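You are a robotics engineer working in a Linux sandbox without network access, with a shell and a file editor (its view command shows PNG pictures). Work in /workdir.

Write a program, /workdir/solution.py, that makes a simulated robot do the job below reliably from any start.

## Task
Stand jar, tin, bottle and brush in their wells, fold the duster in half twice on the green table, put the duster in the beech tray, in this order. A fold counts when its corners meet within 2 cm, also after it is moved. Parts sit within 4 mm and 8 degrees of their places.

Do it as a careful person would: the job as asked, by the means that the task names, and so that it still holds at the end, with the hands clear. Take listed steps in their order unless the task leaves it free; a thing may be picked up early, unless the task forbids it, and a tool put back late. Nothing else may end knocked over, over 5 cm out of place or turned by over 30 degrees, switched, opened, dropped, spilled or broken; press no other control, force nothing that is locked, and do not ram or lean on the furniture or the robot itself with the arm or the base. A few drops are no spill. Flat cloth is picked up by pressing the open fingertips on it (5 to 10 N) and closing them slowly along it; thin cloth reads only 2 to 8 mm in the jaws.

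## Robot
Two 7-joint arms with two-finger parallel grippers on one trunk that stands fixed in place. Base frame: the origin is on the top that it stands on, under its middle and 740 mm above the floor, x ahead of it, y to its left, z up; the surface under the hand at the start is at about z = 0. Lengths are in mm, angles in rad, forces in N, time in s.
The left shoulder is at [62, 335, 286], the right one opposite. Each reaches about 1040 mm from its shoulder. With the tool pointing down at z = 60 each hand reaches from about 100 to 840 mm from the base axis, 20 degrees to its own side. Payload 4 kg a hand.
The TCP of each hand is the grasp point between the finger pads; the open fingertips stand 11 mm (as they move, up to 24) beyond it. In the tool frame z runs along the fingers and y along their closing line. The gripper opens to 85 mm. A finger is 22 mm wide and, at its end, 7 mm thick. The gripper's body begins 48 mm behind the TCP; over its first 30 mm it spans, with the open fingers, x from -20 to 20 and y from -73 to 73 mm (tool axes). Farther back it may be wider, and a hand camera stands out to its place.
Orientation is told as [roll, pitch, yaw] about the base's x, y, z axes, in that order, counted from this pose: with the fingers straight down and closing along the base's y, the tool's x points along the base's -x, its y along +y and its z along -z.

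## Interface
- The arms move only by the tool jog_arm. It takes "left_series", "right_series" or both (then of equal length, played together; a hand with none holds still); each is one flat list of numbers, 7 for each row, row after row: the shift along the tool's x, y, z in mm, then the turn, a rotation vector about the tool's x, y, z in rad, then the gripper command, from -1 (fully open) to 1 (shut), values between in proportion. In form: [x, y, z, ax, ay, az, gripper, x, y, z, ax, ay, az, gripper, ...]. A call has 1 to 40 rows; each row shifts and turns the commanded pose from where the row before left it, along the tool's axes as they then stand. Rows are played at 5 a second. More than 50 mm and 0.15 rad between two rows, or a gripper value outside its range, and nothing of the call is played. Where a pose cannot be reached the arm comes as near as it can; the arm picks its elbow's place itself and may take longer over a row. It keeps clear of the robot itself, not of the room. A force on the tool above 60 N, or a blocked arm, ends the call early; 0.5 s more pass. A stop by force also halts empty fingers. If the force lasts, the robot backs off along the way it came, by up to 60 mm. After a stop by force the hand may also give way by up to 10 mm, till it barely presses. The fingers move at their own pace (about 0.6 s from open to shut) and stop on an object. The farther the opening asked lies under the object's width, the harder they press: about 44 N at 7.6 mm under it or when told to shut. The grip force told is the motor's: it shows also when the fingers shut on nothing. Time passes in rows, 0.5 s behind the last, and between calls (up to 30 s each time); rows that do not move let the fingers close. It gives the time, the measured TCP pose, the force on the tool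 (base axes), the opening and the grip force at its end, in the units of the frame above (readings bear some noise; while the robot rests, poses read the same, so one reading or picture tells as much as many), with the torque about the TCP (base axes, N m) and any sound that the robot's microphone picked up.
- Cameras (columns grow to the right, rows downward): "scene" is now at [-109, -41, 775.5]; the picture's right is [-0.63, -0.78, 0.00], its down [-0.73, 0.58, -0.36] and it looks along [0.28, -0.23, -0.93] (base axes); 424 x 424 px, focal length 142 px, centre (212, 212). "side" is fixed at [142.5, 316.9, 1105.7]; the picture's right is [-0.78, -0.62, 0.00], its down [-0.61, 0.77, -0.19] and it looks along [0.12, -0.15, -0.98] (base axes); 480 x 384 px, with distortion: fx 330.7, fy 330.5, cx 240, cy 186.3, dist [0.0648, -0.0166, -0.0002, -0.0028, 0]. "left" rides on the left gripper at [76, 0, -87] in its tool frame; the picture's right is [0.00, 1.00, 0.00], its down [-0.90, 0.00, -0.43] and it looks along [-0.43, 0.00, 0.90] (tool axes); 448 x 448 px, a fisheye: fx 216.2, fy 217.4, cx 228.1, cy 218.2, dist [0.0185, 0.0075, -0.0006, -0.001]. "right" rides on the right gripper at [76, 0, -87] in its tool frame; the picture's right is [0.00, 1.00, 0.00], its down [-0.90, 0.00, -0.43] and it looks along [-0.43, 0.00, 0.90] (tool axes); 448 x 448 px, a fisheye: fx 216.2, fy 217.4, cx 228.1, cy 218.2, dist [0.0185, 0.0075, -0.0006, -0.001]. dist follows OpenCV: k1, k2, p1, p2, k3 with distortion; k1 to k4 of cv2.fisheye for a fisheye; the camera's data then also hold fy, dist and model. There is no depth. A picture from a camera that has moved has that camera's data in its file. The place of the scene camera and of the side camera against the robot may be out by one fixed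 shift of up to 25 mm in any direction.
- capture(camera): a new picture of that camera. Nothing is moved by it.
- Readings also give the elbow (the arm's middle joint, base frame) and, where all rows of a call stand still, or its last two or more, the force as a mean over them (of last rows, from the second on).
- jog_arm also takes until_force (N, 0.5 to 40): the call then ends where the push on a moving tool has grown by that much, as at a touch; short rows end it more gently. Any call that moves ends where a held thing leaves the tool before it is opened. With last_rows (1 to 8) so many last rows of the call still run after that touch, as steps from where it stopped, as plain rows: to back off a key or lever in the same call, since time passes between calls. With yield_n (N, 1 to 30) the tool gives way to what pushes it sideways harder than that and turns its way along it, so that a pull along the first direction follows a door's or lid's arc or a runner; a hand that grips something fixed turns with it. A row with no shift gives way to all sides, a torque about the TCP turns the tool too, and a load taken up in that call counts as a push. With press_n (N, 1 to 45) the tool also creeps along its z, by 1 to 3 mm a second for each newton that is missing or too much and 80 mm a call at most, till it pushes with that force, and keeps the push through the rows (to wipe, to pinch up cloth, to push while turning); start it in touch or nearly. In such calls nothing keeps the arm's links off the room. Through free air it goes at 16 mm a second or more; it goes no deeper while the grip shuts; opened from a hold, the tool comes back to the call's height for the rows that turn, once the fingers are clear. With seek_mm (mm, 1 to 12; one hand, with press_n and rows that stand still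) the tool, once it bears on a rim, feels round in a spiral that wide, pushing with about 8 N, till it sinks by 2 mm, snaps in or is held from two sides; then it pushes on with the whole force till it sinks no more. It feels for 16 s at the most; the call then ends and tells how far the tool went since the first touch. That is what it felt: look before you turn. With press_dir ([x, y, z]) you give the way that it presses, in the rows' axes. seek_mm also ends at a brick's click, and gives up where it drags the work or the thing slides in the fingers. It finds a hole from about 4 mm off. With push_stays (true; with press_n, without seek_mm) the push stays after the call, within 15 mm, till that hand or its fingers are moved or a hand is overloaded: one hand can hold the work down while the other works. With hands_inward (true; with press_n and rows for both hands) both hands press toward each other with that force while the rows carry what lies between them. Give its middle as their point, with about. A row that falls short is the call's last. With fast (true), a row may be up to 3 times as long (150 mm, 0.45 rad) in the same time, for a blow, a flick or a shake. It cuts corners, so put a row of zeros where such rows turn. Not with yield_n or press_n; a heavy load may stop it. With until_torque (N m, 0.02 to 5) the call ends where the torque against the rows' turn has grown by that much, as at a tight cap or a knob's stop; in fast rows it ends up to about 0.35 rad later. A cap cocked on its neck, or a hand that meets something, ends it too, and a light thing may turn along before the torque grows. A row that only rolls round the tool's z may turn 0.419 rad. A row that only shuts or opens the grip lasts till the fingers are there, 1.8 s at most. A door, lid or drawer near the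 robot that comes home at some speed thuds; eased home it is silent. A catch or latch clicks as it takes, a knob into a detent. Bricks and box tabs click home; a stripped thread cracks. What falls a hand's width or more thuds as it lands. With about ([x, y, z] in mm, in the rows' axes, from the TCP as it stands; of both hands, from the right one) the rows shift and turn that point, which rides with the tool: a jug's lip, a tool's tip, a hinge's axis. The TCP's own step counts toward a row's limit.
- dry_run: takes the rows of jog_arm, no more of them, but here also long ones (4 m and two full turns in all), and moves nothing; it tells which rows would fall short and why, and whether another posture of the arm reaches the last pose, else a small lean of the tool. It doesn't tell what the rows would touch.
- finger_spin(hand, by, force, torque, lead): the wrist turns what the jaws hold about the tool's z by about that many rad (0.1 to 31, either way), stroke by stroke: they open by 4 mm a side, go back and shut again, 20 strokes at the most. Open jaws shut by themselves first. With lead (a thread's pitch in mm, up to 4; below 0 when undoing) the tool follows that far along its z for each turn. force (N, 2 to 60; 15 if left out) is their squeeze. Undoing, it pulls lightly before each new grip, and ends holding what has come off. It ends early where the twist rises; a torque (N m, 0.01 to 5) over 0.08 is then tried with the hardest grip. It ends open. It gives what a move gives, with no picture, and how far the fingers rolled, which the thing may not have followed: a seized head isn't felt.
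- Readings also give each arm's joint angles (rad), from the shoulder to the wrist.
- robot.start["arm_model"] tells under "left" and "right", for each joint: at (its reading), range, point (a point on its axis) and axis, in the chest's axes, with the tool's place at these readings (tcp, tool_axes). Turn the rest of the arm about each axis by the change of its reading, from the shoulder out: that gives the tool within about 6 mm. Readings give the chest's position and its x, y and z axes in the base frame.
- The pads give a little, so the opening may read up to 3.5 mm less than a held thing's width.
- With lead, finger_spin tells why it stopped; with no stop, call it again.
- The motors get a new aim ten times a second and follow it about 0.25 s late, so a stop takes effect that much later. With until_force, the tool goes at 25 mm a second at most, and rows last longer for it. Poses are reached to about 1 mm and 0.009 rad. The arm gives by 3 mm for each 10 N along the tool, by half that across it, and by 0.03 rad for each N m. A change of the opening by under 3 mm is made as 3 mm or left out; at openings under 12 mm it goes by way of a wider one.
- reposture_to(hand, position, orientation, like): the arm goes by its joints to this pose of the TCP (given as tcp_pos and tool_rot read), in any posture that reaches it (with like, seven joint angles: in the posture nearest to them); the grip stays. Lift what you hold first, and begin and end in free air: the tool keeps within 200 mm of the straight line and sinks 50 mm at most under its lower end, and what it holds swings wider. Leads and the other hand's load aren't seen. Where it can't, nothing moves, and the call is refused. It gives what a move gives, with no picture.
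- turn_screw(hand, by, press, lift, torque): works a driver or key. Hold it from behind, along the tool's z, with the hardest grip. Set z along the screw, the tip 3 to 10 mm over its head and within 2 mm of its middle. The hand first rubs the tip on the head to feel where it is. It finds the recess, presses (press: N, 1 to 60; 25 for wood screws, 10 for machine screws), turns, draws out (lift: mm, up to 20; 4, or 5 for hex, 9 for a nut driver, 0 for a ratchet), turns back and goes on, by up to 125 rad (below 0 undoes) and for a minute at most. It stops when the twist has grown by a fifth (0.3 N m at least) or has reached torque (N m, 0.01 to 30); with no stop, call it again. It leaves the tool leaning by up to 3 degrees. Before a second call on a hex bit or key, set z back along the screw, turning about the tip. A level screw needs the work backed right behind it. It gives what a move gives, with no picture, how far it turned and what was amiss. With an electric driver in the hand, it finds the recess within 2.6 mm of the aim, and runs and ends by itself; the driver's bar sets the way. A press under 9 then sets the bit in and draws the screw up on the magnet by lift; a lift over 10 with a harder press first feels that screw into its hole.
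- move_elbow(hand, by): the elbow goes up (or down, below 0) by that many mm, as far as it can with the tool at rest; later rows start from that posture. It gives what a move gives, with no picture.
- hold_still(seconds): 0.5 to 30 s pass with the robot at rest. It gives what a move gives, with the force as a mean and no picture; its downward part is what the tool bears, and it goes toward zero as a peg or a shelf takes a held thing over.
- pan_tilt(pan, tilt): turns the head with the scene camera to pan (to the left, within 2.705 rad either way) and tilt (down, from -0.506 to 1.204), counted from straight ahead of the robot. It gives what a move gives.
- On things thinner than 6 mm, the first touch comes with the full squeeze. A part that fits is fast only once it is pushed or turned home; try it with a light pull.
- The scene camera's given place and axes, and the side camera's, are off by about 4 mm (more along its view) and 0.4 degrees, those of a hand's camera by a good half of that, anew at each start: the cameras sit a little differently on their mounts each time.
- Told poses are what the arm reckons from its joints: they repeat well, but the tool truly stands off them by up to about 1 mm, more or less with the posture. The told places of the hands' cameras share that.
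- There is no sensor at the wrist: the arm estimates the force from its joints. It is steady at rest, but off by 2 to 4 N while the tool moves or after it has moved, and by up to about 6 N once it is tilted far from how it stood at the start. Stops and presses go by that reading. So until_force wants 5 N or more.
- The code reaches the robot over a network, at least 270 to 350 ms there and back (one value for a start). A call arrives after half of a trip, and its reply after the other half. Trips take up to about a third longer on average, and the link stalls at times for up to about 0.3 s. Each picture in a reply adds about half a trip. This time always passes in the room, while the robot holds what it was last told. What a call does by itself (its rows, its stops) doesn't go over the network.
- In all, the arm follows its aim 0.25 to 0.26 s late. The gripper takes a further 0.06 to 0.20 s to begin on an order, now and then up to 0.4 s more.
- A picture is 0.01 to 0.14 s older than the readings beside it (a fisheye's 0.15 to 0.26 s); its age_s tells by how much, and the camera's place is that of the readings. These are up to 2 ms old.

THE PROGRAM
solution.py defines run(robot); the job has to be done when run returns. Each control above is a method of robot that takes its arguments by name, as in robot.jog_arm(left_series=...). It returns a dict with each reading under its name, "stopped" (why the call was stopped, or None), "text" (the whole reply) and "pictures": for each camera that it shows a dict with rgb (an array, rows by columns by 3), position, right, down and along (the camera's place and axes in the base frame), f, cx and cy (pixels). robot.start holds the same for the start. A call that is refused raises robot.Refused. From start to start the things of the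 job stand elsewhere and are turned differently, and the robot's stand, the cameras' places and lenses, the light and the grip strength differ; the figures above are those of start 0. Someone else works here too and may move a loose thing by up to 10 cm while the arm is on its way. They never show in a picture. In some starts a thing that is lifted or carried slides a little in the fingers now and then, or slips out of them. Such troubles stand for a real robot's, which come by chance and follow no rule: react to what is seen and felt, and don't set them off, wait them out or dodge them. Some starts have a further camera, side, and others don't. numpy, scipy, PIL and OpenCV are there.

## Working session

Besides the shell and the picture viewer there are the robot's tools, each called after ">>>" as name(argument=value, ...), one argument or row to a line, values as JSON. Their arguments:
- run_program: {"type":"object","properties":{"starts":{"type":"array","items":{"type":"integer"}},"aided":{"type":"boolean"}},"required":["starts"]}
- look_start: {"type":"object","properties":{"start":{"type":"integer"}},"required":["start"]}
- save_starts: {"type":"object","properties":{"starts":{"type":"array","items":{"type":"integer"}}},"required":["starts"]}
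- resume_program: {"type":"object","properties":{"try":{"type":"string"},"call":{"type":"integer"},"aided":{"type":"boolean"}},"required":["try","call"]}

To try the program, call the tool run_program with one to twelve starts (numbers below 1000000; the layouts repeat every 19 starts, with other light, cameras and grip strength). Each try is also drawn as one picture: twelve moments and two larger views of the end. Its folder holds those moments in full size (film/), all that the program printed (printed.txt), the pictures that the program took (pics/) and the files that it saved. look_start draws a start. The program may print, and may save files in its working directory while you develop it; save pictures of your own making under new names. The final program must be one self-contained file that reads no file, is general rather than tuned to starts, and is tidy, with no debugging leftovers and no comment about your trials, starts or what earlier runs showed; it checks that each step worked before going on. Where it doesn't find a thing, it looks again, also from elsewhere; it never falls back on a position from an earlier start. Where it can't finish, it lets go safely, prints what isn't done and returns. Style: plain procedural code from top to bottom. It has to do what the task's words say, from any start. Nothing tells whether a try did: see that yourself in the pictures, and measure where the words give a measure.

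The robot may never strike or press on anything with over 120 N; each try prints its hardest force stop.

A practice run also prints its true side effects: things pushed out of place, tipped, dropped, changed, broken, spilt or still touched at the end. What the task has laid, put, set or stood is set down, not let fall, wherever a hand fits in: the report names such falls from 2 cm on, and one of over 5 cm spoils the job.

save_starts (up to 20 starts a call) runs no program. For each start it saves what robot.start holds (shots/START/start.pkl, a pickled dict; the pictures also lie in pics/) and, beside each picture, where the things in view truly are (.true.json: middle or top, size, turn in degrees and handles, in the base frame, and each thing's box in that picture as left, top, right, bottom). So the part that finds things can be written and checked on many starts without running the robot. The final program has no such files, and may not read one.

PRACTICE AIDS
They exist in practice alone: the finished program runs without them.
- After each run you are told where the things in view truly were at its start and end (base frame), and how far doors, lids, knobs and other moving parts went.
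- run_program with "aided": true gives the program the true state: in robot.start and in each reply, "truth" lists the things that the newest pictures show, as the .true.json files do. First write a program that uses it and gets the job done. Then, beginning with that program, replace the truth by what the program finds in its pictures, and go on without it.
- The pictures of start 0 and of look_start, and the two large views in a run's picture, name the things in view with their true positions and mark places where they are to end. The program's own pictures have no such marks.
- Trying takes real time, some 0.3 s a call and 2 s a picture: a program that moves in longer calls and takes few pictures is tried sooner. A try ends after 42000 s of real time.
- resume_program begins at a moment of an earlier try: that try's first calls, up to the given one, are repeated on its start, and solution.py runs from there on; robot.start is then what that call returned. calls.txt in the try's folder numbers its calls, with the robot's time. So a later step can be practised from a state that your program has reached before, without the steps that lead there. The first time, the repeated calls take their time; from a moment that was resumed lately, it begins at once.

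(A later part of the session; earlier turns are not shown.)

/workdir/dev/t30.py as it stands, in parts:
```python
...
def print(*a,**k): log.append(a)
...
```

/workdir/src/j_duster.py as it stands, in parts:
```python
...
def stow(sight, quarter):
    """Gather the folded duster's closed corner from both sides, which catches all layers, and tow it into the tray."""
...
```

```bash
cd /workdir; cat dev/x45.py; diff src_124/i_duster.py src/j_duster.py; cat dev/stows2.py; ls dev
```

```text
import random
RNG=random.Random()
def rel_c(way,origin,look=True):
    if look: capture('scene')
    C=true_corners()
    return None if C is None else np.c_[(C-origin)@way,(C-origin)@across(way),C[:,2]].round().astype(int).tolist()
def g3(C): C=np.array(C); return round(max(norm(a-b) for a in C for b in C))
def touch(hand,point,f,L,w,stroke=np.zeros(3),ease=1.):
    P=lambda z,x=0:tip_pose(at_height(point+stroke*x,z+TRAY_FLOOR),tool_axes(f,L),w)
    go(hand,P(60),opening=w,lowest=60.); move(hand,P(22)); move(hand,P(-2),until_force=8); z=pose_of(hand)[0][2]-P(0)[0][2]
    jog({hand:([P(z+ease,k/4) for k in range(5)] if norm(stroke) else [])+[P(z+h,1) for h in (4,15,60,110)]})
def views_of(tag,D,way,tray,slants=True):
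    s=look_at_duster(240.,6.); E=dict(tag=tag,v=arm['robot'].k,area=round(s['area'],3),C=rel_c(way,tray,False)); D['states'].append(E)
    reach=s['outline']@way; tip=s['outline'][reach>reach.max()-4].mean(0)
    if slants:
        E['sl']=[]
        for sg in (-1,1):
            try: look_at(tip+UP*10-way*10,150,slant=.6,side=angle_of(way)+sg*1.4); E['sl'].append(arm['robot'].k)
            except Trouble: pass
    return s,tip
def stow(sight,quarter):
    global STRADDLE,STOWING
    out=unit(quarter['ways'].sum(0)); tray=scene['solids']['tray'][0][0]; first=None
    for n in range(REPS):
        V=dict(bite=RNG.choice((30,36)),low=RNG.choice((12,18,32)),lead=RNG.choice((0.,.25,.5)),release=RNG.choice((22.,50.)),ahead=RNG.choice((0.,.4)),curve=RNG.choice('AB'),order=RNG.choice(('ps','sp')))
        bite=V['bite']; STRADDLE=2*bite+12; point=straddle_point(sight,out); W=min(2*bite+14,84.); d=36-bite
        st=np.array(dict(A=[(-225,235),(-195,200),(-135,150),(-60,105),(10,62),(50,42),(84,0)],B=[(-255,235),(-230,200),(-165,128),(-90,75),(-10,48),(45,36),(84,0)])[V['curve']],float)
        st+=np.c_[np.r_[0,0,0,0,.3,.7,1]*d,np.r_[1,1,1,1,.7,.3,0]*d]; st[-1,1]=V['low']; STOWING=st
        if first is None:
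            first=plan=plan_stowing(point,out); arm['plan']=plan; take=plan['take']
            if plan['cost']>8: raise Trouble('no way to the tray')
        hand,way=first['hand'],first['way']; f=facing_of(first['path'][1][0]); tips=at_height(tray+way*st[:,:1],st[:,1])
        path=holding(hand,tips,f,way*np.linspace(0,V['lead'],len(tips))[:,None])
        if n: take=pinching(hand,point,f); take=tip_pose(at_height(point,TRAY_FLOOR),take[1])
        D=dict(V=V,n=n,t=arm['readings']['time_s'],before=rel_c(out,point),states=[],way=way.tolist(),tray=tray.tolist(),lean=float(lean_of(path[1][-1])@way),call=arm['robot'].n,room=float(138-(point-tray)@way))
        try:
            if n and D['room']<W/2+20: OUT.append('room'); return
            pinch({hand:take},W,8.,4.); D['gathered']=rel_c(out,tips_of(pose_of(hand))); D['open']=[opening_of(hand)]
            carry_alone(hand,point-out*150,path,300.+d,20.); D['laid']=rel_c(way,tips_of(pose_of(hand))); D['open'].append(opening_of(hand))
            expect_duster(tray); arm[hand,'opening']=V['release']
            jog({hand:[shifted(pose_of(hand),UP*r+way*V['ahead']*min(r,40)) for r in (0,0,0,8,28,60,110)]})
            sight,tip=views_of('end',D,way,tray)
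            if g3(D['states'][-1]['C'])>60: return
            L=lean_of(holding(hand,at_height(tray,10),f)[1])
            for k,a in enumerate(V['order']):
                if a=='p': touch(hand,tip-way*24,f,L,0.)
                else: touch(hand,tray-way*55,f,L,30.,-way*22)
                sight,tip=views_of(a,D,way,tray,k==1)
            out=way
        finally:
            open('stow.jsonl','a').write(json.dumps(D,default=float)+'\n'); OUT.append('s'+'/'.join(str(g3(E['C'])) for E in D['states'][::2]))
        if arm['readings']['time_s']>CAP: raise Enough
_stow=stow
def stow(sight,quarter):
    _stow(sight,quarter); raise Redo
class Redo(BaseException): pass
_fs=fold_and_stow
def fold_and_stow():
    while True:
        try: _fs()
        except Redo: pass
_q=quarter_of
def quarter_of(s):
    q=_q(s); return q if q and q['error']<25 else None
_record=record
def record(stage,sight,m,smoothed=False):
    _record(stage,sight,m)
    if stage==2 and arm.get('again'): OUT.append(f'a{len(arm["again"])}'); arm['again']=[]
REPS=4; CAP=1400
_run=run
def run(robot):
    global REPS
    if robot.start['time_s']<5: return _run(robot)
    spy=resume(robot,'062_start11',6); spy.quiet=True; REPS=2
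    s=look_at_duster(240.,6.); _stow(s,quarter_of(s)); print('!',OUT)
18,21d17
< # The opening with which the fingers stand astride the folded duster's open corner.
< STRADDLE = 84.0
< # The way of the fingertips into the tray: along its diagonal from its middle, and their height.
< STOWING = np.array([(-185.0, 245.0), (-155.0, 231.0), (-130.0, 211.0), (-98.0, 189.0), (-30.0, 112.0), (30.0, 49.0), (81.0, 18.0)])
179,188d174
< def straddling(points, outwards):
<     """The two ways for the left and for the right hand to stand astride open corners: (cost, hand, spin, poses)."""
<     options = []
<     for hand, spin in itertools.product(HANDS, (0, np.pi)):
<         poses = pinching(hand, points, angle_of(outwards) + spin)
<         cost = solo_cost(hand, poses) + footing_cost(poses, STRADDLE) + 6 * np.maximum(np.sum(lean_of(poses[1]) * outwards, -1), 0)
<         options.append((cost, hand, spin, poses))
<     return options
< 
< 
193d178
<     nearest = min(HANDS, key=lambda hand: reach_cost(hand, scene["solids"]["tray"][0][0]))
199,202c184,186
<             outwards = -unit(ways + across(ways) * sign)
<             corners = ends - ways * 130 - across(ways) * sign * 62
<             next_costs = np.min([option[0] for option in straddling(corners, outwards) if option[1] == nearest], 0)
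<             plans.append(plan_pair(points, (line, -line), across(line) * sign, style, ends, ways, costs + price + next_costs))
---
>             corners = ends - ways * 15 + across(ways) * sign * 53
>             next_costs = np.min([start[0] for start in tow_starts(corners, unit(ways + across(ways) * sign))], 0)
>             plans.append(plan_pair(points, (line, -line), across(line) * sign, style, ends, ways, costs + price + next_costs / 2))
234,250d217
< def plan_stowing(point, outward):
<     """Plan to take the folded duster by its four corners and lay it in the tray along a diagonal."""
<     tray, angle = scene["solids"]["tray"][0][:2]
<     options = []
<     for (take_cost, hand, spin, take), way in itertools.product(straddling(point, outward), heading(angle + np.arange(0.5, 4) * np.pi / 2)):
<         tips = at_height(tray + way * STOWING[:, :1], STOWING[:, 1])
<         lead = way * np.linspace(0, 0.3, len(tips))[:, None]
<         path = holding(hand, tips, angle_of(way) + spin, lead)
<         hem = at_height(tips[:2, None] + across(way) * np.linspace(-60, 60, 3)[:, None], 40.0).reshape(-1, 3)
<         cost = (take_cost + np.max(strain(hand, path) + tight(room_gap(hand, path), 10, 50) + missed_cost(hand, path))
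<                 + 0.03 * np.max(wrap(facing_of(path[1]) - angle_of(tips - SHOULDER[hand])) ** 2)
<                 + 2 * norm(lean_of(path[1][-1]) - lead[-1]) ** 2 + min(tight(-box_distance(tips[0], scene["table"]), 0, 80), 2)
<                 + tight(things_gap(hem, ("duster", "board", "tray")), 0, 25) + tight(feet_gap(hem).min(), -10, 30))
<         options.append(dict(cost=cost, hand=hand, take=take, path=path, way=way))
<     return min(options, key=lambda option: option["cost"])
< 
< 
252,257c219,222
<     """Take the folded duster to the tray. The fingers gather its four corners from both sides, so that they stay together."""
<     outward = unit(quarter["ways"].sum(0))
<     point = straddle_point(sight, outward)
<     plan = plan_stowing(point, outward)
<     hand = plan["hand"]
<     print("to tray", hand, round(plan["cost"], 2), plan["way"].round(2), lean_of(plan["take"][1]).round(2), lean_of(plan["path"][1][-1]).round(2))  # DEBUG
---
>     """Gather the folded duster's closed corner from both sides, which catches all layers, and tow it into the tray."""
>     map_tows()
>     plan = plan_tow(straddle_point(sight, quarter["closed"]), quarter["closed"])
>     print("tow", round(plan["cost"], 2))  # DEBUG
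259,260c224,226
<     if plan["cost"] > 8:
<         raise Trouble("no hand can take the duster from there to the tray")
---
>     if plan["cost"] > 12:
>         raise Trouble("the duster cannot be towed from there to the tray")
>     hand = plan["hand"]
262,263c228,229
<     held("gathered", hand, outward)  # DEBUG
<     carry_alone(hand, point - outward * 150, plan["path"], 325.0, 20.0)
---
>     held("gathered", hand, quarter["closed"])  # DEBUG
>     carry({hand: plan["path"]}, 22.0)
266c232
<     let_go([hand], 50.0, plan["way"] * 0.4)
---
>     let_go([hand], 50.0, plan["way"] * 0.2)
321a288
>                 map_tows()
import json,glob,sys,numpy as np
def fmt(C): return ' '.join('(%d,%d,z%d)'%tuple(c) for c in C)
def g(C,k=3): C=np.array(C)[:,:k]; return round(max(np.linalg.norm(a-b) for a in C for b in C))
for run in sys.argv[1:]:
  for f in sorted(glob.glob(f'/workdir/runs/{run}_*/stow.jsonl')):
    for l in open(f):
        D=json.loads(l); F=D['f'] or {}
        hc=np.array(F['C']) if F.get('C') else None
        print(f.split('/')[3][9:],'o',F.get('o'),'half',None if hc is None else sorted(round(np.linalg.norm(a-b)) for i,a in enumerate(hc) for b in hc[:i])[:2],'again',D['again'],D['lifted'],'d',F.get('drag'),'c',round(F.get('cost',0),1),'x%d v%d'%(g(D['C']),D['v']) if 'C' in D else '')
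        for E in D['states']:
            V=E.get('V'); print('    ',E['tag'],'v%d'%E['v'],fmt(E['C']),g(E['C']),g(E['C'],2),'A',E['area'],'e',E['q'] and round(E['q']['error']),(V['bite'],V['ratio'],V['r']['W']) if V else '',(D['tow']['h'],D['tow']['lifted']) if E['tag']=='t' else '')
base.py
brief.py
build.sh
cat.py
colours.py
corners.py
crops.py
e1.py
e10.py
e11.py
e12.py
e13.py
e14.py
e15.py
e16.py
e17.py
e18.py
e2.py
e3.py
e4.py
e5.py
e6.py
e7.py
e8.py
e9.py
enq.py
harness.py
harness_old1.py
last.sh
lay.py
layouts.py
lib.py
mont.py
pinchdist.py
q
sides.py
sights.py
sites.py
src_old1
stack.py
stows.py
stows2.py
sub.py
summ.py
t20.py
t21.py
t21s.py
t22.py
t23.py
t30.py
t31.py
t32.py
t33.py
t4.py
t40.py
t41.py
t42.py
t5.py
t6.py
t_survey.py
tile.py
tucks.py
v.sh
x1.py
x10.py
x11.py
x12.py
x13.py
x14.py
x15.py
x16.py
x17.py
x18.py
x19.py
x2.py
x20.py
x21.py
x22.py
x23.py
x3.py
x30.py
x31.py
x32.py
x33.py
x34.py
x35.py
x36.py
x37.py
x38.py
x4.py
x40.py
x41.py
x42.py
x43.py
x44.py
x45.py
x46.py
x47.py
x48.py
x49.py
x5.py
x50.py
x6.py
x7.py
x8.py
x9.py
xc.py
xf.py
```

```bash
cd /workdir; ls runs | sed 's/_start.*//' | uniq -c | tail -32 | tr '\n' ';'; echo; for f in runs/1[012]*/stow.jsonl; do echo -n "$f $(wc -l < $f); "; done; echo; cat dev/stows.py; cat dev/crops.py; for k in 46 47 48; do echo "--- x$k"; cat dev/x$k.py; done
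```

```text
      1 097;      1 098;      1 099;      1 100;      1 101;      1 102;      1 103;      1 104;      1 105;      1 106;      1 107;      1 108;      1 109;      1 110;      1 111;      1 112;      1 113;      1 114;      1 115;      1 116;      1 117;      1 118;      1 119;      1 120;      1 121;      1 122;      1 123;      1 124;      1 125;      1 126;      1 127;     12 128;
runs/116_start11/stow.jsonl 2; runs/127_start11/stow.jsonl 1; runs/128_start39/stow.jsonl 1; runs/128_start40/stow.jsonl 2; runs/128_start41/stow.jsonl 3; runs/128_start42/stow.jsonl 2; runs/128_start43/stow.jsonl 1; runs/128_start46/stow.jsonl 2; runs/128_start48/stow.jsonl 3; runs/128_start51/stow.jsonl 2; runs/128_start52/stow.jsonl 1; runs/128_start54/stow.jsonl 2; runs/128_start55/stow.jsonl 2; 
import json,glob,sys,numpy as np
def g(C,k=3): C=np.array(C)[:,:k]; return round(max(np.linalg.norm(a-b) for a in C for b in C))
def load(pats):
    R=[]
    for p in pats:
        for f in sorted(glob.glob(f'/workdir/runs/{p}*/stow.jsonl')):
            for l in open(f): d=json.loads(l); d['run']=f.split('/')[3]; R.append(d)
    return R
if __name__=='__main__':
  for d in load(sys.argv[1:]):
    V=d['V']; print(d['run'][9:],d['n'],f"{d['t']:.0f}",*V.values(),'|',d['before'] and f"{g(d['before'])}/{g(d['before'],2)}",d.get('open'),*[f"{E['tag'][0]}:{g(E['C'])}/{g(E['C'],2)} {E['area']:.2f}" for E in d['states']],f"room {d['room']:.0f}" if d['n'] else '')
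# crops.py columns scale half_mm run:k,k,k ...
exec(open('/workdir/dev/lib.py').read())
n,sc,half=int(sys.argv[1]),float(sys.argv[2]),float(sys.argv[3]); ims=[]
for a in sys.argv[4:]:
    run,ks=a.split(':')
    ks=[k for part in ks.split(',') for k in (range(int(part.split('-')[0]),int(part.split('-')[-1])+1))]
    for k in ks:
        v=pkl(f'/workdir/runs/{run}/v{k:03d}.pkl')
        try: t=duster_truth(v); C=np.array(t['own_corners']); c=np.array(t['centre'])
        except Exception: C=[]; c=scene['solids']['duster'][0][0]
        st=half/150; P=grid(c,half,st,3); im=bgr(sample(v['rgb'],project(v,P))[::-1,::-1])
        for i,q in enumerate(C):
            p=tuple(int(x) for x in (P[-1,-1]-q)[1::-1]/st); cv2.circle(im,p,2,(255,0,255),-1); cv2.putText(im,f'{i}z{q[2]:.0f}',(min(p[0]+3,265),p[1]+(i-1)*3),0,.35,(0,255,255))
        cv2.putText(im,f'{run.split("start")[1]} {k}',(2,12),0,.45,(255,255,255)); ims.append(im)
sheet(ims,n,scale=sc)
--- x46
def held(tag,hand,way):
    capture('scene'); C=true_corners()-tips_of(pose_of(hand)); a=across(way)
    print('!',tag,' '.join(f'({c@way:.0f},{c@a:.0f},{c[2]:.0f})' for c in C),opening_of(hand))
CURVES=dict(O=[(-185,245),(-155,231),(-130,211),(-98,189),(-30,112),(30,49),(81,18)],A=[(-225,235),(-195,200),(-135,150),(-60,105),(10,62),(50,42),(80,18)],B=[(-255,235),(-230,200),(-165,128),(-90,75),(-10,48),(45,36),(80,18)])
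def scoop_stow(s,q,V):
    global STOWING
    n1,n2=q['ways'][::(1,-1)[V.get('edge',0)]]; out=unit(n1+n2); O=s['outline']; near=O[norm(O-q['cross'])<70]; tray,angle=scene['solids']['tray'][0][:2]
    e1,e2=(np.percentile(near@n,95) for n in (n1,n2)); T=at_height(np.linalg.solve(np.array([n1,n2])[:,:2],[e1,e2]))
    inner=V.get('inner',34.); W=inner+V.get('gap',12.); side=V.get('side',14.); t0,t1=V.get('tilt',(.08,.14)); press=V.get('press',3.); share=V.get('share',1.)
    base=T-n1*inner-n2*side; st=np.array(CURVES[V.get('curve','A')],float); st[-1,1]=V.get('low',14.); opts=[]
    for hand,spin,way in itertools.product(HANDS,(-np.pi/2,np.pi/2),heading(angle+np.arange(.5,4)*np.pi/2)):
        f=angle_of(n1)+spin; R=turn(UP*(angle_of(way)-angle_of(out))); take=tip_pose(base+n1*W/2,tool_axes(f))
        tips=at_height(tray+way*st[:,:1]+across(way)*((base+n1*4-T)@across(out)),st[:,1]); L=way*np.linspace(0,V.get('lead',.2),len(tips))[:,None]
        path=holding(hand,tips,f+angle_of(way)-angle_of(out),L)
        opts.append((solo_cost(hand,take)+np.max(strain(hand,path))+.03*np.max(wrap(facing_of(path[1])-angle_of(tips-SHOULDER[hand]))**2)+2*norm(lean_of(path[1][-1])-L[-1])**2+min(tight(-box_distance(tips[0],scene["table"]),0,80),2),hand,f,path,way,R@n1))
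    c,hand,f,path,way,m1=min(opts,key=lambda o:o[0]); diag('quarter',out,T)
    def pose(o,h):
        t=min(math.asin(min(V.get('drop',7.)/(o+7),1)),V.get('tmax',.45)); mid=base+n1*(o/2*share+W/2*(1-share))
        return tip_pose(at_height(mid,h+(o/2+7)*math.sin(t)),tool_axes(f,n1*t),o)
    approach({hand:pose(W,90)},W); move(hand,pose(W,25)); jog({hand:[pose(W,-press)]*3},pressing=True); F=[arm['readings'][hand+'_contact_force'][2]]
    os_=[*np.arange(W,0,-V.get('pace',4.)),0.,0.,0.]; k=len(os_)//2
    for part in (os_[:k],os_[k:]):
        jog({hand:[pose(o,-press) for o in part]},{hand:part},pressing=True); F+=[opening_of(hand),arm['readings'][hand+'_contact_force'][2]]; shot('closing',hand,base+n1*12,50,5)
    jog({hand:[pose(0.,h) for h in (3,8,25)]}); held(f'gathered {F}',hand,out)
    carry_alone(hand,T-out*170,path,300.,20.); held('laid',hand,way); shot('laid',hand,tray+way*30,120,5)
    expect_duster(tray); w=V.get('release',30.); arm[hand,'opening']=w
    jog({hand:[shifted(pose_of(hand),UP*r+m1*x*V.get('drift',12.)) for r,x in ((0,0),(0,.5),(0,1),(8,1),(28,1),(60,1),(110,1))]})
    s=look_at_duster(240.,6.); diag(f'end A{s["area"]:.2f}',way); crop(s['view'],tray,130,'end')
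    m=true_corners().mean(0); closeup(m,'corner',dist=150,half=45,slant=.5,side=angle_of(way)+1.3); save_crops(5)
def run(robot):
    V=variant()
    try:
        spy=resume(robot,'062_start11',6); spy.quiet=True
        s=look_at_duster(240.,6.); scoop_stow(s,quarter_of(s),V)
    except Trouble as t: print('TROUBLE',t)
--- x47
def held(tag,hand,way):
    capture('scene'); C=true_corners()-tips_of(pose_of(hand)); a=across(way)
    print('!',tag,' '.join(f'({c@way:.0f},{c@a:.0f},{c[2]:.0f})' for c in C),max(gaps()),opening_of(hand))
CURVES=dict(A=[(-235,240),(-205,205),(-135,145),(-60,100),(10,60),(55,35),(95,16)],
            B=[(-260,240),(-235,200),(-170,130),(-90,75),(-10,48),(50,32),(95,16)],
            C=[(-330,235),(-305,190),(-250,140),(-190,85),(-130,50),(-40,42),(50,30),(95,16)])
def stow_closed(s,q,V):
    global STRADDLE,STOWING
    bite=V.get('bite',36); STRADDLE=2*bite+12; out=q['closed']; point=straddle_point(s,out); W=min(2*bite+16,84)
    STOWING=np.array(CURVES[V.get('curve','B')],float); STOWING[:2,1]+=36-bite; STOWING[-1,0]+=V.get('far',0)
    plan=plan_stowing(point,out); hand=plan['hand']; way=plan['way']; tray=scene['solids']['tray'][0][0]
    diag(f'quarter cost {plan["cost"]:.1f} way {way.round(1)}',-out,point)
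    pinch({hand:plan['take']},W,V.get('depth',8.),V.get('pace',4.)); held('gathered',hand,out); shot('gathered',hand,point-out*60,130,4)
    P=plan['path']; last=1
    carry_alone(hand,point-out*V.get('peel',190),(P[0][:1],P[1][:1]),325.,20.); held('there',hand,way)
    for k in V.get('marks',(4,len(P[0]))):
        carry({hand:(P[0][last:k],P[1][last:k])},V.get('step',20.)); held(f'st{k}',hand,way); last=k; shot(f'st{k}',hand,at_height(tips_of(pose_of(hand))-way*80,30),140,4)
    expect_duster(tray); let_go([hand],V.get('release',50.),way*V.get('ahead',.2)); s=look_at_duster(240.,6.); diag(f'end A{s["area"]:.2f}',way); crop(s['view'],tray,130,'end')
def run(robot):
    V=variant()
    try:
        if abs(robot.start['time_s']-T11)<1:
            spy=resume(robot,'062_start11',6); spy.quiet=True
        else:
            s,half=half_state(robot); plan=plan_second_fold(half); lift_and_lay(plan); print('! fold',round(plan['cost'],1),plan['drag'],arm.get('again'),arm['lifted'])
        s=look_at_duster(240.,6.); q=quarter_of(s)
        if not q or max(gaps())>45: diag('bad',unit(true_corners().mean(0)-s['box'][0])); crop(s['view'],s['box'][0],130,'bad'); return
        stow_closed(s,q,V)
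    except Trouble as t: print('TROUBLE',t)
T11=567.7
--- x48
def held(tag,hand,way):
    capture('scene'); C=true_corners()-tips_of(pose_of(hand)); a=across(way)
    print('!',tag,' '.join(f'({c@way:.0f},{c@a:.0f},{c[2]+tips_of(pose_of(hand))[2]:.0f})' for c in C),max(gaps()),opening_of(hand))
def tow(s,q,V):
    global STRADDLE
    R=math.radians; hand='left'; bite=V.get('bite',36); STRADDLE=2*bite+12; d=q['closed']; point=straddle_point(s,d); W=min(2*bite+16,84)
    tray,angle=scene["solids"]["tray"][0][:2]; h=V.get('h',100.); L=V.get('L',130.)
    T=point-d*186; a=angle_of(d)%(2*np.pi); P=[(T,a)]
    for length,da in [(80,R(85)-a),(290,0),(60,R(45)),(185,0),(110,R(-80)),(20,0)]:
        m=max(1,round(max(length/20,abs(da)/.12)))
        for i in range(m): T=T+heading(a+da/m/2)*length/m; a+=da/m; P.append((T,a))
    way=max(heading(angle+(np.arange(4)+.5)*np.pi/2),key=lambda w:w@heading(a)); print('! end tail',round((T-tray)@way),round((T-tray)@across(way)),round(math.degrees(a)))
    Ts=np.array([p[0] for p in P]); As=np.array([p[1] for p in P]); tips=at_height(Ts+heading(As)*L,h)
    spin=min((0,np.pi),key=lambda s:np.abs(wrap(As+s-angle_of(tips-SHOULDER[hand]))).max())
    take=pinching(hand,point,angle_of(d)+spin); diag('quarter',-d,point)
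    pinch({hand:take},W,8.,4.); held('gathered',hand,d)
    path=holding(hand,tips,As+spin); last=0
    for k in [int(f*len(P)) for f in V.get('logs',(.33,.66))]+[len(P)]:
        carry({hand:(path[0][last:k],path[1][last:k])},V.get('step',20.)); last=k; held(f'at {k}',hand,heading(As[k-1]))
    shot('rim',hand,tips[-1]*[1,1,.3]-way*50,140,4)
    end=at_height(tray+way*V.get('far',92),16); sh=np.array([.3,.55,.8,1]); z=np.array([.65,.38,.18,0])
    ends=at_height(tips[-1]+(end-tips[-1])*sh[:,None],16+(h-16)*z)
    carry({hand:holding(hand,ends,angle_of(way)+spin,way*.3*sh[:,None])},20.); held('laid',hand,way)
    expect_duster(tray); let_go([hand],50.,way*.2); s=look_at_duster(240.,6.); diag(f'end A{s["area"]:.2f}',way); crop(s['view'],tray,130,'end')
def run(robot):
    V=variant()
    try:
        spy=resume(robot,'062_start11',6); spy.quiet=True
        s=look_at_duster(240.,6.); q=quarter_of(s); tow(s,q,V)
    except Trouble as t: print('TROUBLE',t)
```

```bash
cd /workdir; for r in 10[4-9] 11[0-9] 12[0-7]; do for d in runs/${r}_*; do echo "== $d: $(grep -h '^!' $d/printed.txt | cut -c1-170 | tail -2 | tr '\n' '|')"; done; done; python3 dev/stows.py 116; python3 dev/stows2.py 128 | cut -c1-170
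```

```text
== runs/104_start15: ! hem left [[9.0, 9.3], 2.4, 2.4, 2.4] 2.4|! top z178 (-14,-77,z42) (5,-63,z37) (36,-23,z1) (-47,38,z1) [2.4, 2.4]|
== runs/105_start3: ! end (-3,-158,z3) (5,-158,z1) (0,158,z1) (-2,157,z4) [25.5, 85.1]|! gap [4, 8]|
== runs/106_start3: ! end (-9,-161,z1) (20,-142,z1) (-4,151,z11) (-7,152,z14) [26.3, 85.1]|! gap [5, 35]|
== runs/107_start15: ! laid (-0,1,1) (2,2,17) (8,1,11) (-0,1,2) 2.7|! end A0.18 (-7,-15,z5) (6,2,z22) (7,4,z9) (-7,10,z5) 28|
== runs/108_start6: ! fold 0.8 150.0 [2.2] [3.3]|! bad (37,23,z8) (-11,-58,z2) (15,-49,z1) (-41,84,z1) 145|
== runs/109_start11: ! laid (0,1,13) (2,-0,14) (4,-2,18) (-5,-2,32) 4.2|! end A0.22 (-2,-4,z6) (-0,1,z9) (1,4,z19) (1,-1,z26) 20|
== runs/110_start11: ! laid (-191,-76,-17) (-0,0,1) (2,-1,14) (-9,-1,27) 2.3|! end A0.31 (-145,-54,z1) (42,27,z5) (53,18,z8) (51,9,z14) 211|
== runs/111_start11: ! laid (9,-1,0) (9,0,10) (7,-1,15) (0,-2,30) 3.4|! end A0.23 (-0,1,z5) (-3,8,z7) (4,-3,z22) (-1,-6,z33) 30|
== runs/112_start11: ! laid (10,-2,-2) (10,1,9) (9,-1,16) (2,-3,32) 4.6|! end A0.24 (-1,-1,z5) (-2,7,z8) (4,-2,z23) (-2,-5,z36) 31|
== runs/113_start11: ! laid (10,-1,10) (11,1,10) (1,0,22) (8,-1,28) 3.0|! end A0.24 (-2,-1,z8) (2,6,z7) (-1,-0,z26) (1,-5,z29) 25|
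== runs/114_start11: ! pat 12 z9 F4.2 (-0,6,z5) (-0,9,z6) (5,-4,z8) (-4,-10,z13) 21|! pat 40 z8 F3.4 (-1,5,z5) (-2,8,z6) (4,-3,z12) (-1,-10,z20) 23|
== runs/115_start11: ! pat 45 z8 F3.9 (-3,-1,z6) (1,10,z5) (4,2,z12) (-2,-11,z20) 25|! pat 45 z7 F4.3 (-2,1,z8) (-3,8,z5) (4,1,z21) (1,-10,z25) 27|
== runs/116_start11: ! ['s35/21', 's24/30']|
== runs/117_start11: ! laid (-199,-41,-8) (14,-1,-7) (7,5,2) (9,7,21) 2.7|! end A0.25 (-164,-29,z4) (48,13,z5) (58,16,z10) (59,-0,z20) 226|
== runs/118_start11: ! laid (-203,-29,-14) (-2,3,9) (8,-7,11) (7,-8,14) 3.0|! end A0.23 (-161,-21,z1) (50,12,z5) (55,5,z5) (55,5,z13) 218|
== runs/119_start11: ! laid (-193,-24,2) (-0,1,2) (5,-4,6) (5,-6,11) 2.3|! end A0.28 (-153,-18,z15) (47,13,z9) (53,5,z11) (53,0,z15) 208|
== runs/120_start11: ! laid (-255,-63,-14) (-215,1,-14) (8,4,-6) (3,2,14) 2.3|! end A0.30 (-139,-47,z1) (-99,18,z1) (120,18,z22) (118,11,z29) 267|
== runs/121_start11: ! st7 (-192,-12,-9) (-165,-15,-9) (-190,-24,-4) (-184,-14,3) 28 2.7|! end A0.24 (-9,5,z7) (18,2,z6) (-8,-9,z11) (-1,2,z18) 28|
== runs/122_start11: ! st8 (-195,-21,-12) (-163,-29,-11) (-192,-33,-6) (-186,-24,3) 33 3.0|! end A0.23 (-11,5,z5) (21,-3,z6) (-7,-6,z11) (-2,3,z20) 33|
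== runs/123_start11: ! laid (-26,-140,1) (-10,-140,1) (-11,-144,3) (-15,-141,6) 16 2.7|! end A0.21 (-9,2,z1) (7,2,z2) (3,-4,z2) (-1,-1,z10) 17|
== runs/124_start11: ! laid (-60,-169,1) (-41,-168,2) (-47,-172,4) (-50,-165,9) 19 3.0|! end A0.23 (-11,-1,z1) (8,-1,z2) (3,-3,z6) (-1,5,z14) 19|
== runs/125_start11: ! cost 3.0417382213768356 42|! end A0.23 (-8,9,z5) (3,-6,z6) (1,-5,z9) (4,3,z19) 20|
== runs/126_start15: ! cost 2.099319373192968 26|! end A0.11 (-5,20,z10) (9,11,z34) (4,-26,z43) (-8,-4,z26) 57|
== runs/127_start11: ! ['q20', 's18', 's18', 't17']|
11 0 569 30 12 0.25 22.0 0.4 A ps | 20/15 [3.4, 3.0] e:35/14 0.23 p:22/22 0.24 s:21/21 0.24 
11 1 675 30 18 0.0 50.0 0.4 B ps | 20/20 [4.6, 4.6] e:24/19 0.22 p:30/30 0.24 s:30/30 0.25 room 71
39 o 56.0 half [12, 13] again [] [7.6, 4.0] d 150.0 c 1.1 
     q v51 (8,-3,z3) (-4,-13,z2) (-3,11,z1) (-2,6,z9) 24 24 A 0.272 e 12  
     s v53 (5,-3,z14) (-2,-7,z1) (-4,2,z1) (1,8,z9) 17 15 A 0.266 e 20 (20, 0.2, 53) 
     s v55 (6,-2,z11) (-3,-9,z1) (-5,2,z1) (1,8,z6) 18 17 A 0.268 e 18 (28, 0.8, 74) 
     t v60 (5,-2,z17) (-3,-12,z7) (2,1,z5) (-4,13,z11) 25 25 A 0.245 e 25  (120.0, [4.0])
40 o 32.0 half [6, 9] again [2.4, 2.7] [4.1] d 150.0 c 2.6 
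     q v37 (3,-13,z4) (1,15,z3) (3,15,z1) (-7,-17,z2) 34 34 A 0.28 e 15  
     s v39 (6,-6,z9) (1,10,z3) (0,7,z3) (-7,-11,z1) 23 22 A 0.269 e 7 (20, 0.2, 72) 
     s v41 (5,-7,z11) (1,9,z4) (0,6,z4) (-7,-8,z1) 19 19 A 0.268 e 6 (28, 0.5, 65) 
     t v46 (5,-3,z5) (1,28,z6) (0,27,z5) (-6,-53,z24) 83 81 A 0.288 e 22  (120.0, [4.1])
40 o 32.0 half [9, 9] again [] [3.6, 3.2] d 150.0 c 11.2 
     q v55 (-1,5,z2) (3,1,z5) (0,-14,z3) (-2,7,z1) 21 21 A 0.271 e 4  
     s v57 (1,3,z2) (3,3,z3) (-1,-9,z7) (-3,3,z1) 14 13 A 0.268 e 3 (20, 0.2, 62) 
     t v62 (1,13,z5) (-4,20,z14) (5,-37,z13) (-1,4,z7) 58 58 A 0.267 e 17  (120.0, [4.1])
41 o 56.0 half [4, 7] again [] [4.4, 3.6] d 150.0 c 2.8 
     q v50 (8,1,z1) (1,2,z4) (-6,-14,z1) (-2,10,z1) 24 24 A 0.26 e 8  
     s v52 (7,1,z2) (1,2,z7) (-6,-12,z1) (-2,10,z1) 22 22 A 0.257 e 8 (28, 0.8, 73) 
     s v54 (6,-6,z10) (3,4,z7) (-8,-6,z1) (-2,8,z1) 18 16 A 0.255 e 14 (20, 0.2, 50) 
     t v59 (8,-3,z11) (2,0,z12) (2,-12,z5) (-12,14,z5) 30 30 A 0.203 e None  (85.0, [6.0])
41 o 32.0 half [9, 18] again [] [1.6, 0.0] d 150.0 c 2.0 x312 v66
41 o 40.0 half [23, 31] again [] [3.2, 2.0] d 150.0 c 2.0 x257 v68
42 o 32.0 half [7, 18] again [2.3, 2.3, 0.0] [3.1] d 150.0 c 4.2 x117 v47
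42 o 40.0 half [6, 8] again [2.3, 2.7] [4.3] d 150.0 c 3.5 
     q v52 (1,11,z1) (-1,15,z1) (4,-8,z1) (-4,-18,z1) 33 33 A 0.279 e 12  
     s v54 (1,9,z2) (-2,13,z2) (3,-8,z1) (-2,-14,z1) 27 27 A 0.276 e 11 (20, 0.8, 74) 
     s v56 (0,4,z2) (0,10,z3) (3,-5,z4) (-2,-9,z1) 19 19 A 0.272 e 10 (20, 0.2, 75) 
     t v61 (2,6,z9) (-3,15,z13) (-2,-1,z12) (3,-20,z5) 36 36 A 0.273 e 44  (120.0, [4.3])
43 o 56.0 half [4, 6] again [] [4.8, 4.5] d 150.0 c 3.1 
     q v50 (9,22,z10) (4,-9,z11) (-4,-14,z2) (-9,1,z1) 39 38 A 0.292 e 47  
     s v52 (7,22,z3) (5,-8,z3) (-5,-14,z1) (-7,0,z1) 38 38 A 0.286 e 40 (20, 0.5, 74) 
     s v54 (7,21,z4) (6,-8,z3) (-5,-13,z1) (-8,0,z1) 36 36 A 0.284 e 38 (20, 0.8, 80) 
46 o 32.0 half [5, 15] again [] [2.8, 2.8] d 150.0 c 2.8 
     q v38 (-2,-8,z2) (-1,10,z1) (6,11,z3) (-3,-13,z3) 26 26 A 0.275 e 13  
     s v40 (-2,-8,z2) (-1,10,z1) (6,11,z3) (-3,-13,z3) 26 26 A 0.275 e 12 (28, 0.8, 81) 
     s v42 (-2,-7,z5) (0,1,z1) (4,13,z10) (-2,-8,z7) 22 22 A 0.269 e 11 (28, 0.5, 84) 
     t v47 (-1,-5,z7) (6,5,z5) (-1,9,z14) (-4,-9,z8) 19 18 A 0.25 e 141  (85.0, [3.8])
46 o 32.0 half [22, 30] again [2.4, 2.4, 2.4] [3.1] d 150.0 c 2.8 x245 v56
48 o 32.0 half [15, 33] again [] [3.2, 0.0] d 150.0 c 2.6 x297 v35
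48 o 56.0 half [16, 33] again [] [3.2, 0.0] d 150.0 c 1.8 x246 v41
48 o 40.0 half [6, 31] again [1.9] [4.0] d 150.0 c 4.0 
     q v47 (13,32,z8) (7,-7,z1) (1,-25,z4) (-20,0,z8) 58 58 A 0.285 e 23  
     s v49 (13,21,z8) (6,-4,z1) (-1,-13,z1) (-19,-4,z11) 41 41 A 0.269 e 16 (20, 0.8, 84) 
     s v51 (13,15,z9) (6,-2,z1) (0,-11,z1) (-18,-2,z11) 35 35 A 0.265 e 11 (20, 0.5, 61) 
     t v56 (9,30,z16) (13,-11,z7) (8,-24,z8) (-30,6,z13) 55 54 A 0.267 e 23  (120.0, [3.2])
51 o 56.0 half [2, 13] again [] [0.8, 4.0] d 110.0 c 3.2 
     q v47 (9,9,z1) (-11,-24,z3) (0,-8,z1) (2,23,z2) 49 49 A 0.277 e 17  
     s v49 (8,10,z3) (-12,-21,z2) (0,-7,z1) (3,17,z2) 41 41 A 0.276 e 12 (20, 0.8, 68) 
     s v51 (6,6,z2) (-13,-18,z2) (0,-4,z7) (7,15,z1) 39 39 A 0.273 e 11 (28, 0.2, 79) 
51 o 56.0 half [9, 11] again [] [3.6, 10.7] d 150.0 c 5.4 x152 v60
52 o 40.0 half [18, 61] again [] [3.6, 2.9] d 150.0 c 2.5 
     q v53 (15,-62,z4) (-42,37,z2) (9,44,z1) (17,-20,z8) 114 114 A 0.317 e 34  
54 o 40.0 half [6, 8] again [2.3, 2.3] [8.0] d 150.0 c 1.3 x97 v42
54 o 32.0 half [17, 25] again [2.3, 2.1, 2.1] [4.0] d 150.0 c 1.6 x253 v49
55 o 56.0 half [8, 11] again [] [9.5, 2.4] d 150.0 c 1.8 
     q v38 (1,13,z7) (-6,-35,z1) (3,7,z1) (2,15,z2) 51 51 A 0.288 e 14  
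     s v40 (2,11,z8) (-8,-34,z5) (4,7,z1) (3,16,z2) 51 51 A 0.288 e 15 (20, 0.8, 84) 
     s v42 (3,10,z10) (-11,-32,z5) (3,8,z1) (6,14,z1) 49 49 A 0.289 e 15 (20, 0.2, 84) 
55 o 40.0 half [5, 30] again [] [4.1, 4.1] d 150.0 c 3.2 
     q v53 (0,5,z15) (-1,7,z14) (4,6,z2) (-4,-17,z4) 26 24 A 0.272 e 9  
     s v55 (0,1,z16) (1,6,z13) (3,4,z2) (-4,-11,z3) 20 18 A 0.268 e 12 (20, 0.8, 64) 
     s v57 (-1,0,z16) (2,7,z8) (3,4,z1) (-4,-11,z4) 19 19 A 0.271 e 11 (20, 0.5, 56) 
     t v62 (-5,4,z17) (-1,9,z13) (3,4,z5) (2,-17,z15) 26 26 A 0.265 e 16  (85.0, [3.6])
```

```bash
cd /workdir; ls runs/116_start11 runs/113_start11; python3 - <<'E'
import cv2,numpy as np
ims=[cv2.imread(f'/workdir/runs/{r}_start11/crops.png') for r in (109,113,114)]
ims=[i for i in ims if i is not None]
w=max(i.shape[1] for i in ims)
im=np.vstack([np.pad(i,((0,0),(0,w-i.shape[1]),(0,0))) for i in ims]); print(im.shape)
cv2.imwrite('/workdir/out/t.png',im)
E
```

```text
runs/113_start11:
calls.txt
crops.png
film
film.png
log.txt
pics
printed.txt
s001.png
s007.png
solution.py
v001.pkl
v002.pkl
v003.pkl
v004.pkl
v005.pkl
v006.pkl
v007.pkl
v008.pkl

runs/116_start11:
calls.txt
film
film.png
log.txt
pics
printed.txt
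s001.png
s005.png
s008.png
s009.png
s015.png
s018.png
s019.png
solution.py
stow.jsonl
v001.pkl
v002.pkl
v003.pkl
v004.pkl
v005.pkl
v006.pkl
v007.pkl
v008.pkl
v009.pkl
v010.pkl
v011.pkl
v012.pkl
v013.pkl
v014.pkl
v015.pkl
v016.pkl
v017.pkl
v018.pkl
v019.pkl
v020.pkl
v021.pkl
(900, 1500, 3)
```

View /workdir/out/t.png

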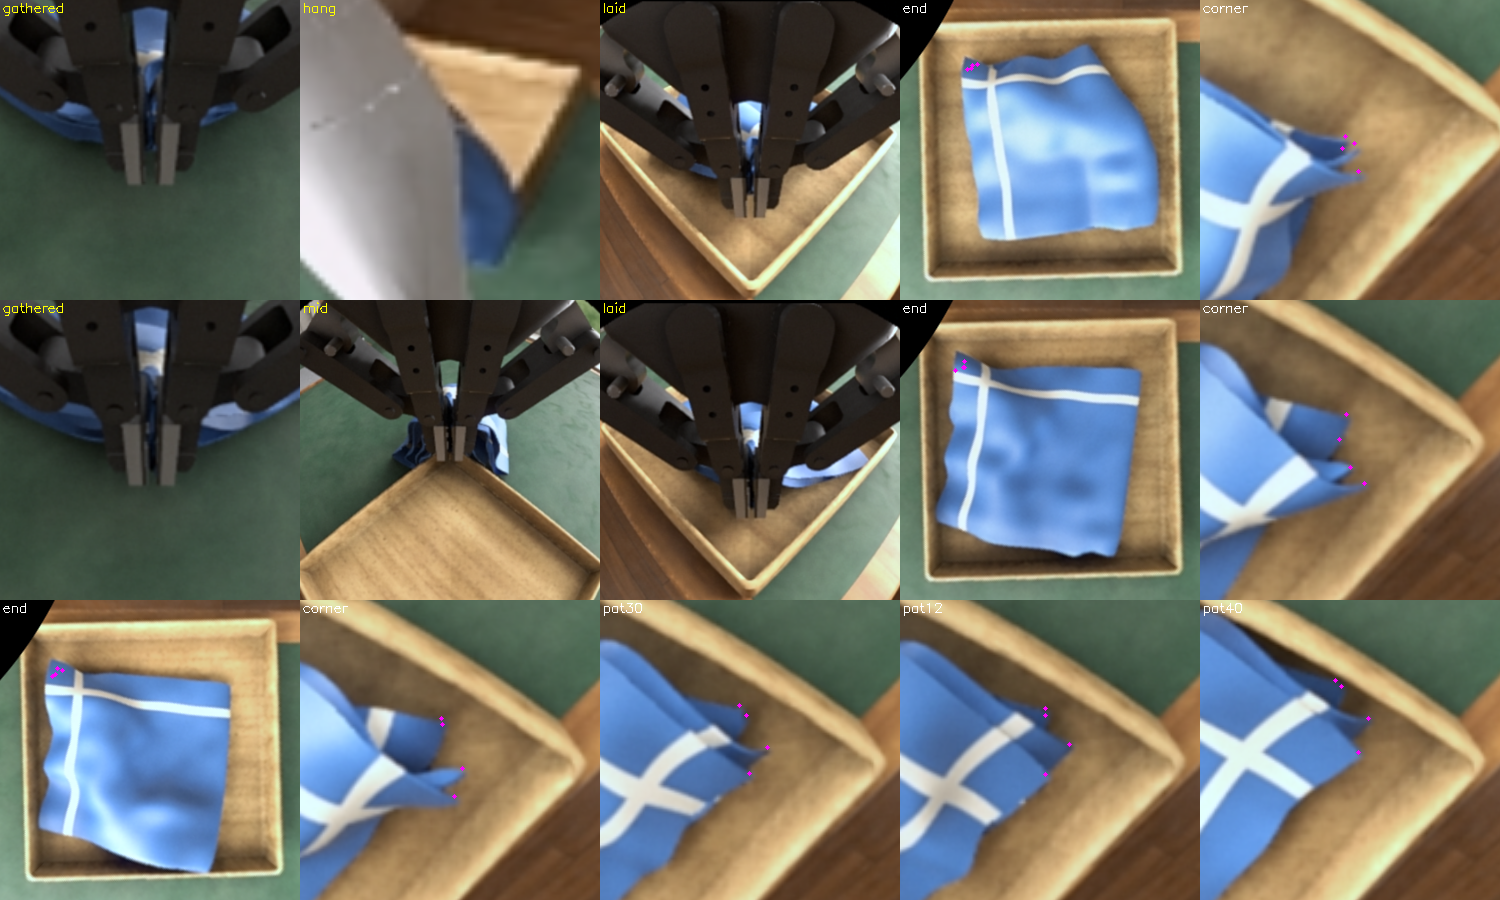

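```bash
cd /workdir; for r in 107_start15 109_start11 110_start11 111_start11 112_start11 113_start11 114_start11 115_start11; do echo "== $r"; grep -h '^!' runs/$r/printed.txt | cut -c1-150; done; python3 - <<'E'
import json
for l in open('/workdir/runs/116_start11/stow.jsonl'):
    d=json.loads(l); print(d['V'],d['before'],d['gathered'],d['laid'],[e['C'] for e in d['states']])
E
which gcc g++ cc clang; python3 -c "import mujoco" ; python3 -c "import numba"
```

```text
== 107_start15
! variant {'bite': 28}
! fold 0.7 150.0 None [3.7, 2.0]
! quarter (0,-15,z1) (10,-2,z9) (14,1,z4) (7,6,z1) 22
! gathered (-2,0,0) (1,-0,16) (3,-1,14) (3,-0,1) 3.7
! laid (-0,1,1) (2,2,17) (8,1,11) (-0,1,2) 2.7
! end A0.18 (-7,-15,z5) (6,2,z22) (7,4,z9) (-7,10,z5) 28
== 109_start11
! variant {'bite': 28}
! quarter (11,-10,z1) (9,5,z1) (14,1,z6) (7,-2,z18) 19
! gathered (1,1,13) (3,0,13) (3,-1,17) (-5,-1,31) 4.2
! laid (0,1,13) (2,-0,14) (4,-2,18) (-5,-2,32) 4.2
! end A0.22 (-2,-4,z6) (-0,1,z9) (1,4,z19) (1,-1,z26) 20
== 110_start11
! variant {'bite': 22}
! quarter (7,-11,z1) (5,4,z1) (10,1,z6) (3,-2,z18) 19
! gathered (1,0,1) (0,-1,1) (1,-0,14) (-8,-1,27) 2.7
! laid (-191,-76,-17) (-0,0,1) (2,-1,14) (-9,-1,27) 2.3
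! end A0.31 (-145,-54,z1) (42,27,z5) (53,18,z8) (51,9,z14) 211
== 111_start11
! variant {'bite': 30, 'curve': [(-235, 240), (-205, 205), (-135, 145), (-60, 100), (10, 60), (55, 35), (90, 18)], 'mark': 4}
! quarter (13,-11,z1) (11,4,z1) (16,1,z6) (9,-2,z18) 19
! gathered (10,-1,0) (10,0,10) (9,-1,15) (-0,-1,30) 3.4
! laid (9,-1,0) (9,0,10) (7,-1,15) (0,-2,30) 3.4
! end A0.23 (-0,1,z5) (-3,8,z7) (4,-3,z22) (-1,-6,z33) 30
== 112_start11
! variant {'bite': 30, 'curve': [(-260, 240), (-235, 205), (-170, 130), (-90, 75), (-10, 48), (50, 30), (90, 18)], 'mark': 4}
! quarter (13,-11,z1) (11,4,z1) (16,1,z6) (9,-2,z18) 19
! gathered (10,-2,-1) (11,0,9) (8,-1,15) (-0,-2,31) 4.6
! laid (10,-2,-2) (10,1,9) (9,-1,16) (2,-3,32) 4.6
! end A0.24 (-1,-1,z5) (-2,7,z8) (4,-2,z23) (-2,-5,z36) 31
== 113_start11
! variant {'bite': 36, 'curve': [(-260, 240), (-235, 205), (-170, 130), (-90, 75), (-10, 48), (50, 30), (90, 18)], 'mark': 4}
! quarter (19,-11,z1) (17,5,z1) (22,1,z6) (15,-2,z18) 19
! gathered (10,-0,10) (12,1,10) (1,1,22) (7,-0,27) 3.4
! laid (10,-1,10) (11,1,10) (1,0,22) (8,-1,28) 3.0
! end A0.24 (-2,-1,z8) (2,6,z7) (-1,-0,z26) (1,-5,z29) 25
== 114_start11
! variant {'bite': 30, 'curve': [(-260, 240), (-235, 205), (-170, 130), (-90, 75), (-10, 48), (50, 30), (90, 18)], 'mark': 4, 'pats': [(30, 0.0, 0.0, 
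! quarter (13,-11,z1) (11,4,z1) (16,1,z6) (9,-2,z18) 19
! gathered (11,-1,0) (10,-0,10) (9,-1,15) (-0,-1,30) 3.4
! laid (10,-1,0) (10,0,10) (7,-1,15) (-0,-2,30) 3.4
! end A0.24 (0,2,z5) (0,5,z6) (2,-3,z24) (-2,-4,z35) 31
! pat 30 z8 F2.8 (0,4,z5) (-1,9,z6) (4,-4,z12) (-3,-8,z18) 21
! pat 12 z9 F4.2 (-0,6,z5) (-0,9,z6) (5,-4,z8) (-4,-10,z13) 21
! pat 40 z8 F3.4 (-1,5,z5) (-2,8,z6) (4,-3,z12) (-1,-10,z20) 23
== 115_start11
! variant {'bite': 36, 'curve': [(-260, 240), (-235, 205), (-170, 130), (-90, 75), (-10, 48), (50, 30), (90, 18)], 'mark': 4, 'pats': [(15, 0.0, 0.0, 
! quarter (19,-11,z1) (17,5,z1) (22,1,z6) (15,-2,z18) 19
! gathered (9,-0,11) (9,1,2) (10,1,23) (-4,-1,34) 3.4
! laid (9,-1,11) (7,1,1) (8,0,22) (-4,-3,33) 3.4
! end A0.25 (-1,1,z11) (-1,9,z5) (3,-1,z21) (-0,-8,z26) 27
! pat 15 z8 F3.1 (-3,-0,z6) (1,10,z5) (4,2,z13) (-2,-12,z19) 26
! pat 45 z8 F3.9 (-3,-1,z6) (1,10,z5) (4,2,z12) (-2,-11,z20) 25
! pat 45 z7 F4.3 (-2,1,z8) (-3,8,z5) (4,1,z21) (1,-10,z25) 27
{'bite': 30, 'low': 12, 'lead': 0.25, 'release': 22.0, 'ahead': 0.4, 'curve': 'A', 'order': 'ps'} [[13, -11, 1], [11, 4, 1], [16, 1, 6], [9, -2, 18]] [[12, 0, 16], [10, 1, 18], [8, 0, 36], [-4, -1, 49]] [[9, -1, 10], [9, 1, 14], [7, 0, 31], [-5, -2, 44]] [[[100, -5, 5], [97, 7, 5], [102, -1, 20], [96, -7, 37]], [[100, -8, 5], [100, 14, 5], [106, 0, 8], [99, -4, 12]], [[80, -10, 5], [81, 11, 5], [86, -4, 11], [79, -7, 14]]]
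{'bite': 30, 'low': 18, 'lead': 0.0, 'release': 50.0, 'ahead': 0.4, 'curve': 'B', 'order': 'ps'} [[13, -17, 5], [14, 3, 5], [19, -11, 11], [11, -14, 14]] [[11, -1, 22], [10, 1, 25], [16, -1, 46], [9, -1, 49]] [[11, -2, 19], [10, 1, 22], [16, -2, 44], [9, -1, 46]] [[[104, 17, 5], [103, 24, 5], [112, 13, 22], [108, 6, 20]], [[107, 11, 5], [109, 28, 5], [117, 12, 9], [110, -2, 10]], [[85, 11, 5], [87, 28, 5], [95, 12, 9], [88, -2, 10]]]which: no gcc in (/usr/local/sbin:/usr/local/bin:/usr/sbin:/usr/bin:/sbin:/bin)
which: no g++ in (/usr/local/sbin:/usr/local/bin:/usr/sbin:/usr/bin:/sbin:/bin)
which: no cc in (/usr/local/sbin:/usr/local/bin:/usr/sbin:/usr/bin:/sbin:/bin)
which: no clang in (/usr/local/sbin:/usr/local/bin:/usr/sbin:/usr/bin:/sbin:/bin)
Traceback (most recent call last):
  File "<string>", line 1, in <module>
    import numba
ModuleNotFoundError: No module named 'numba'
```

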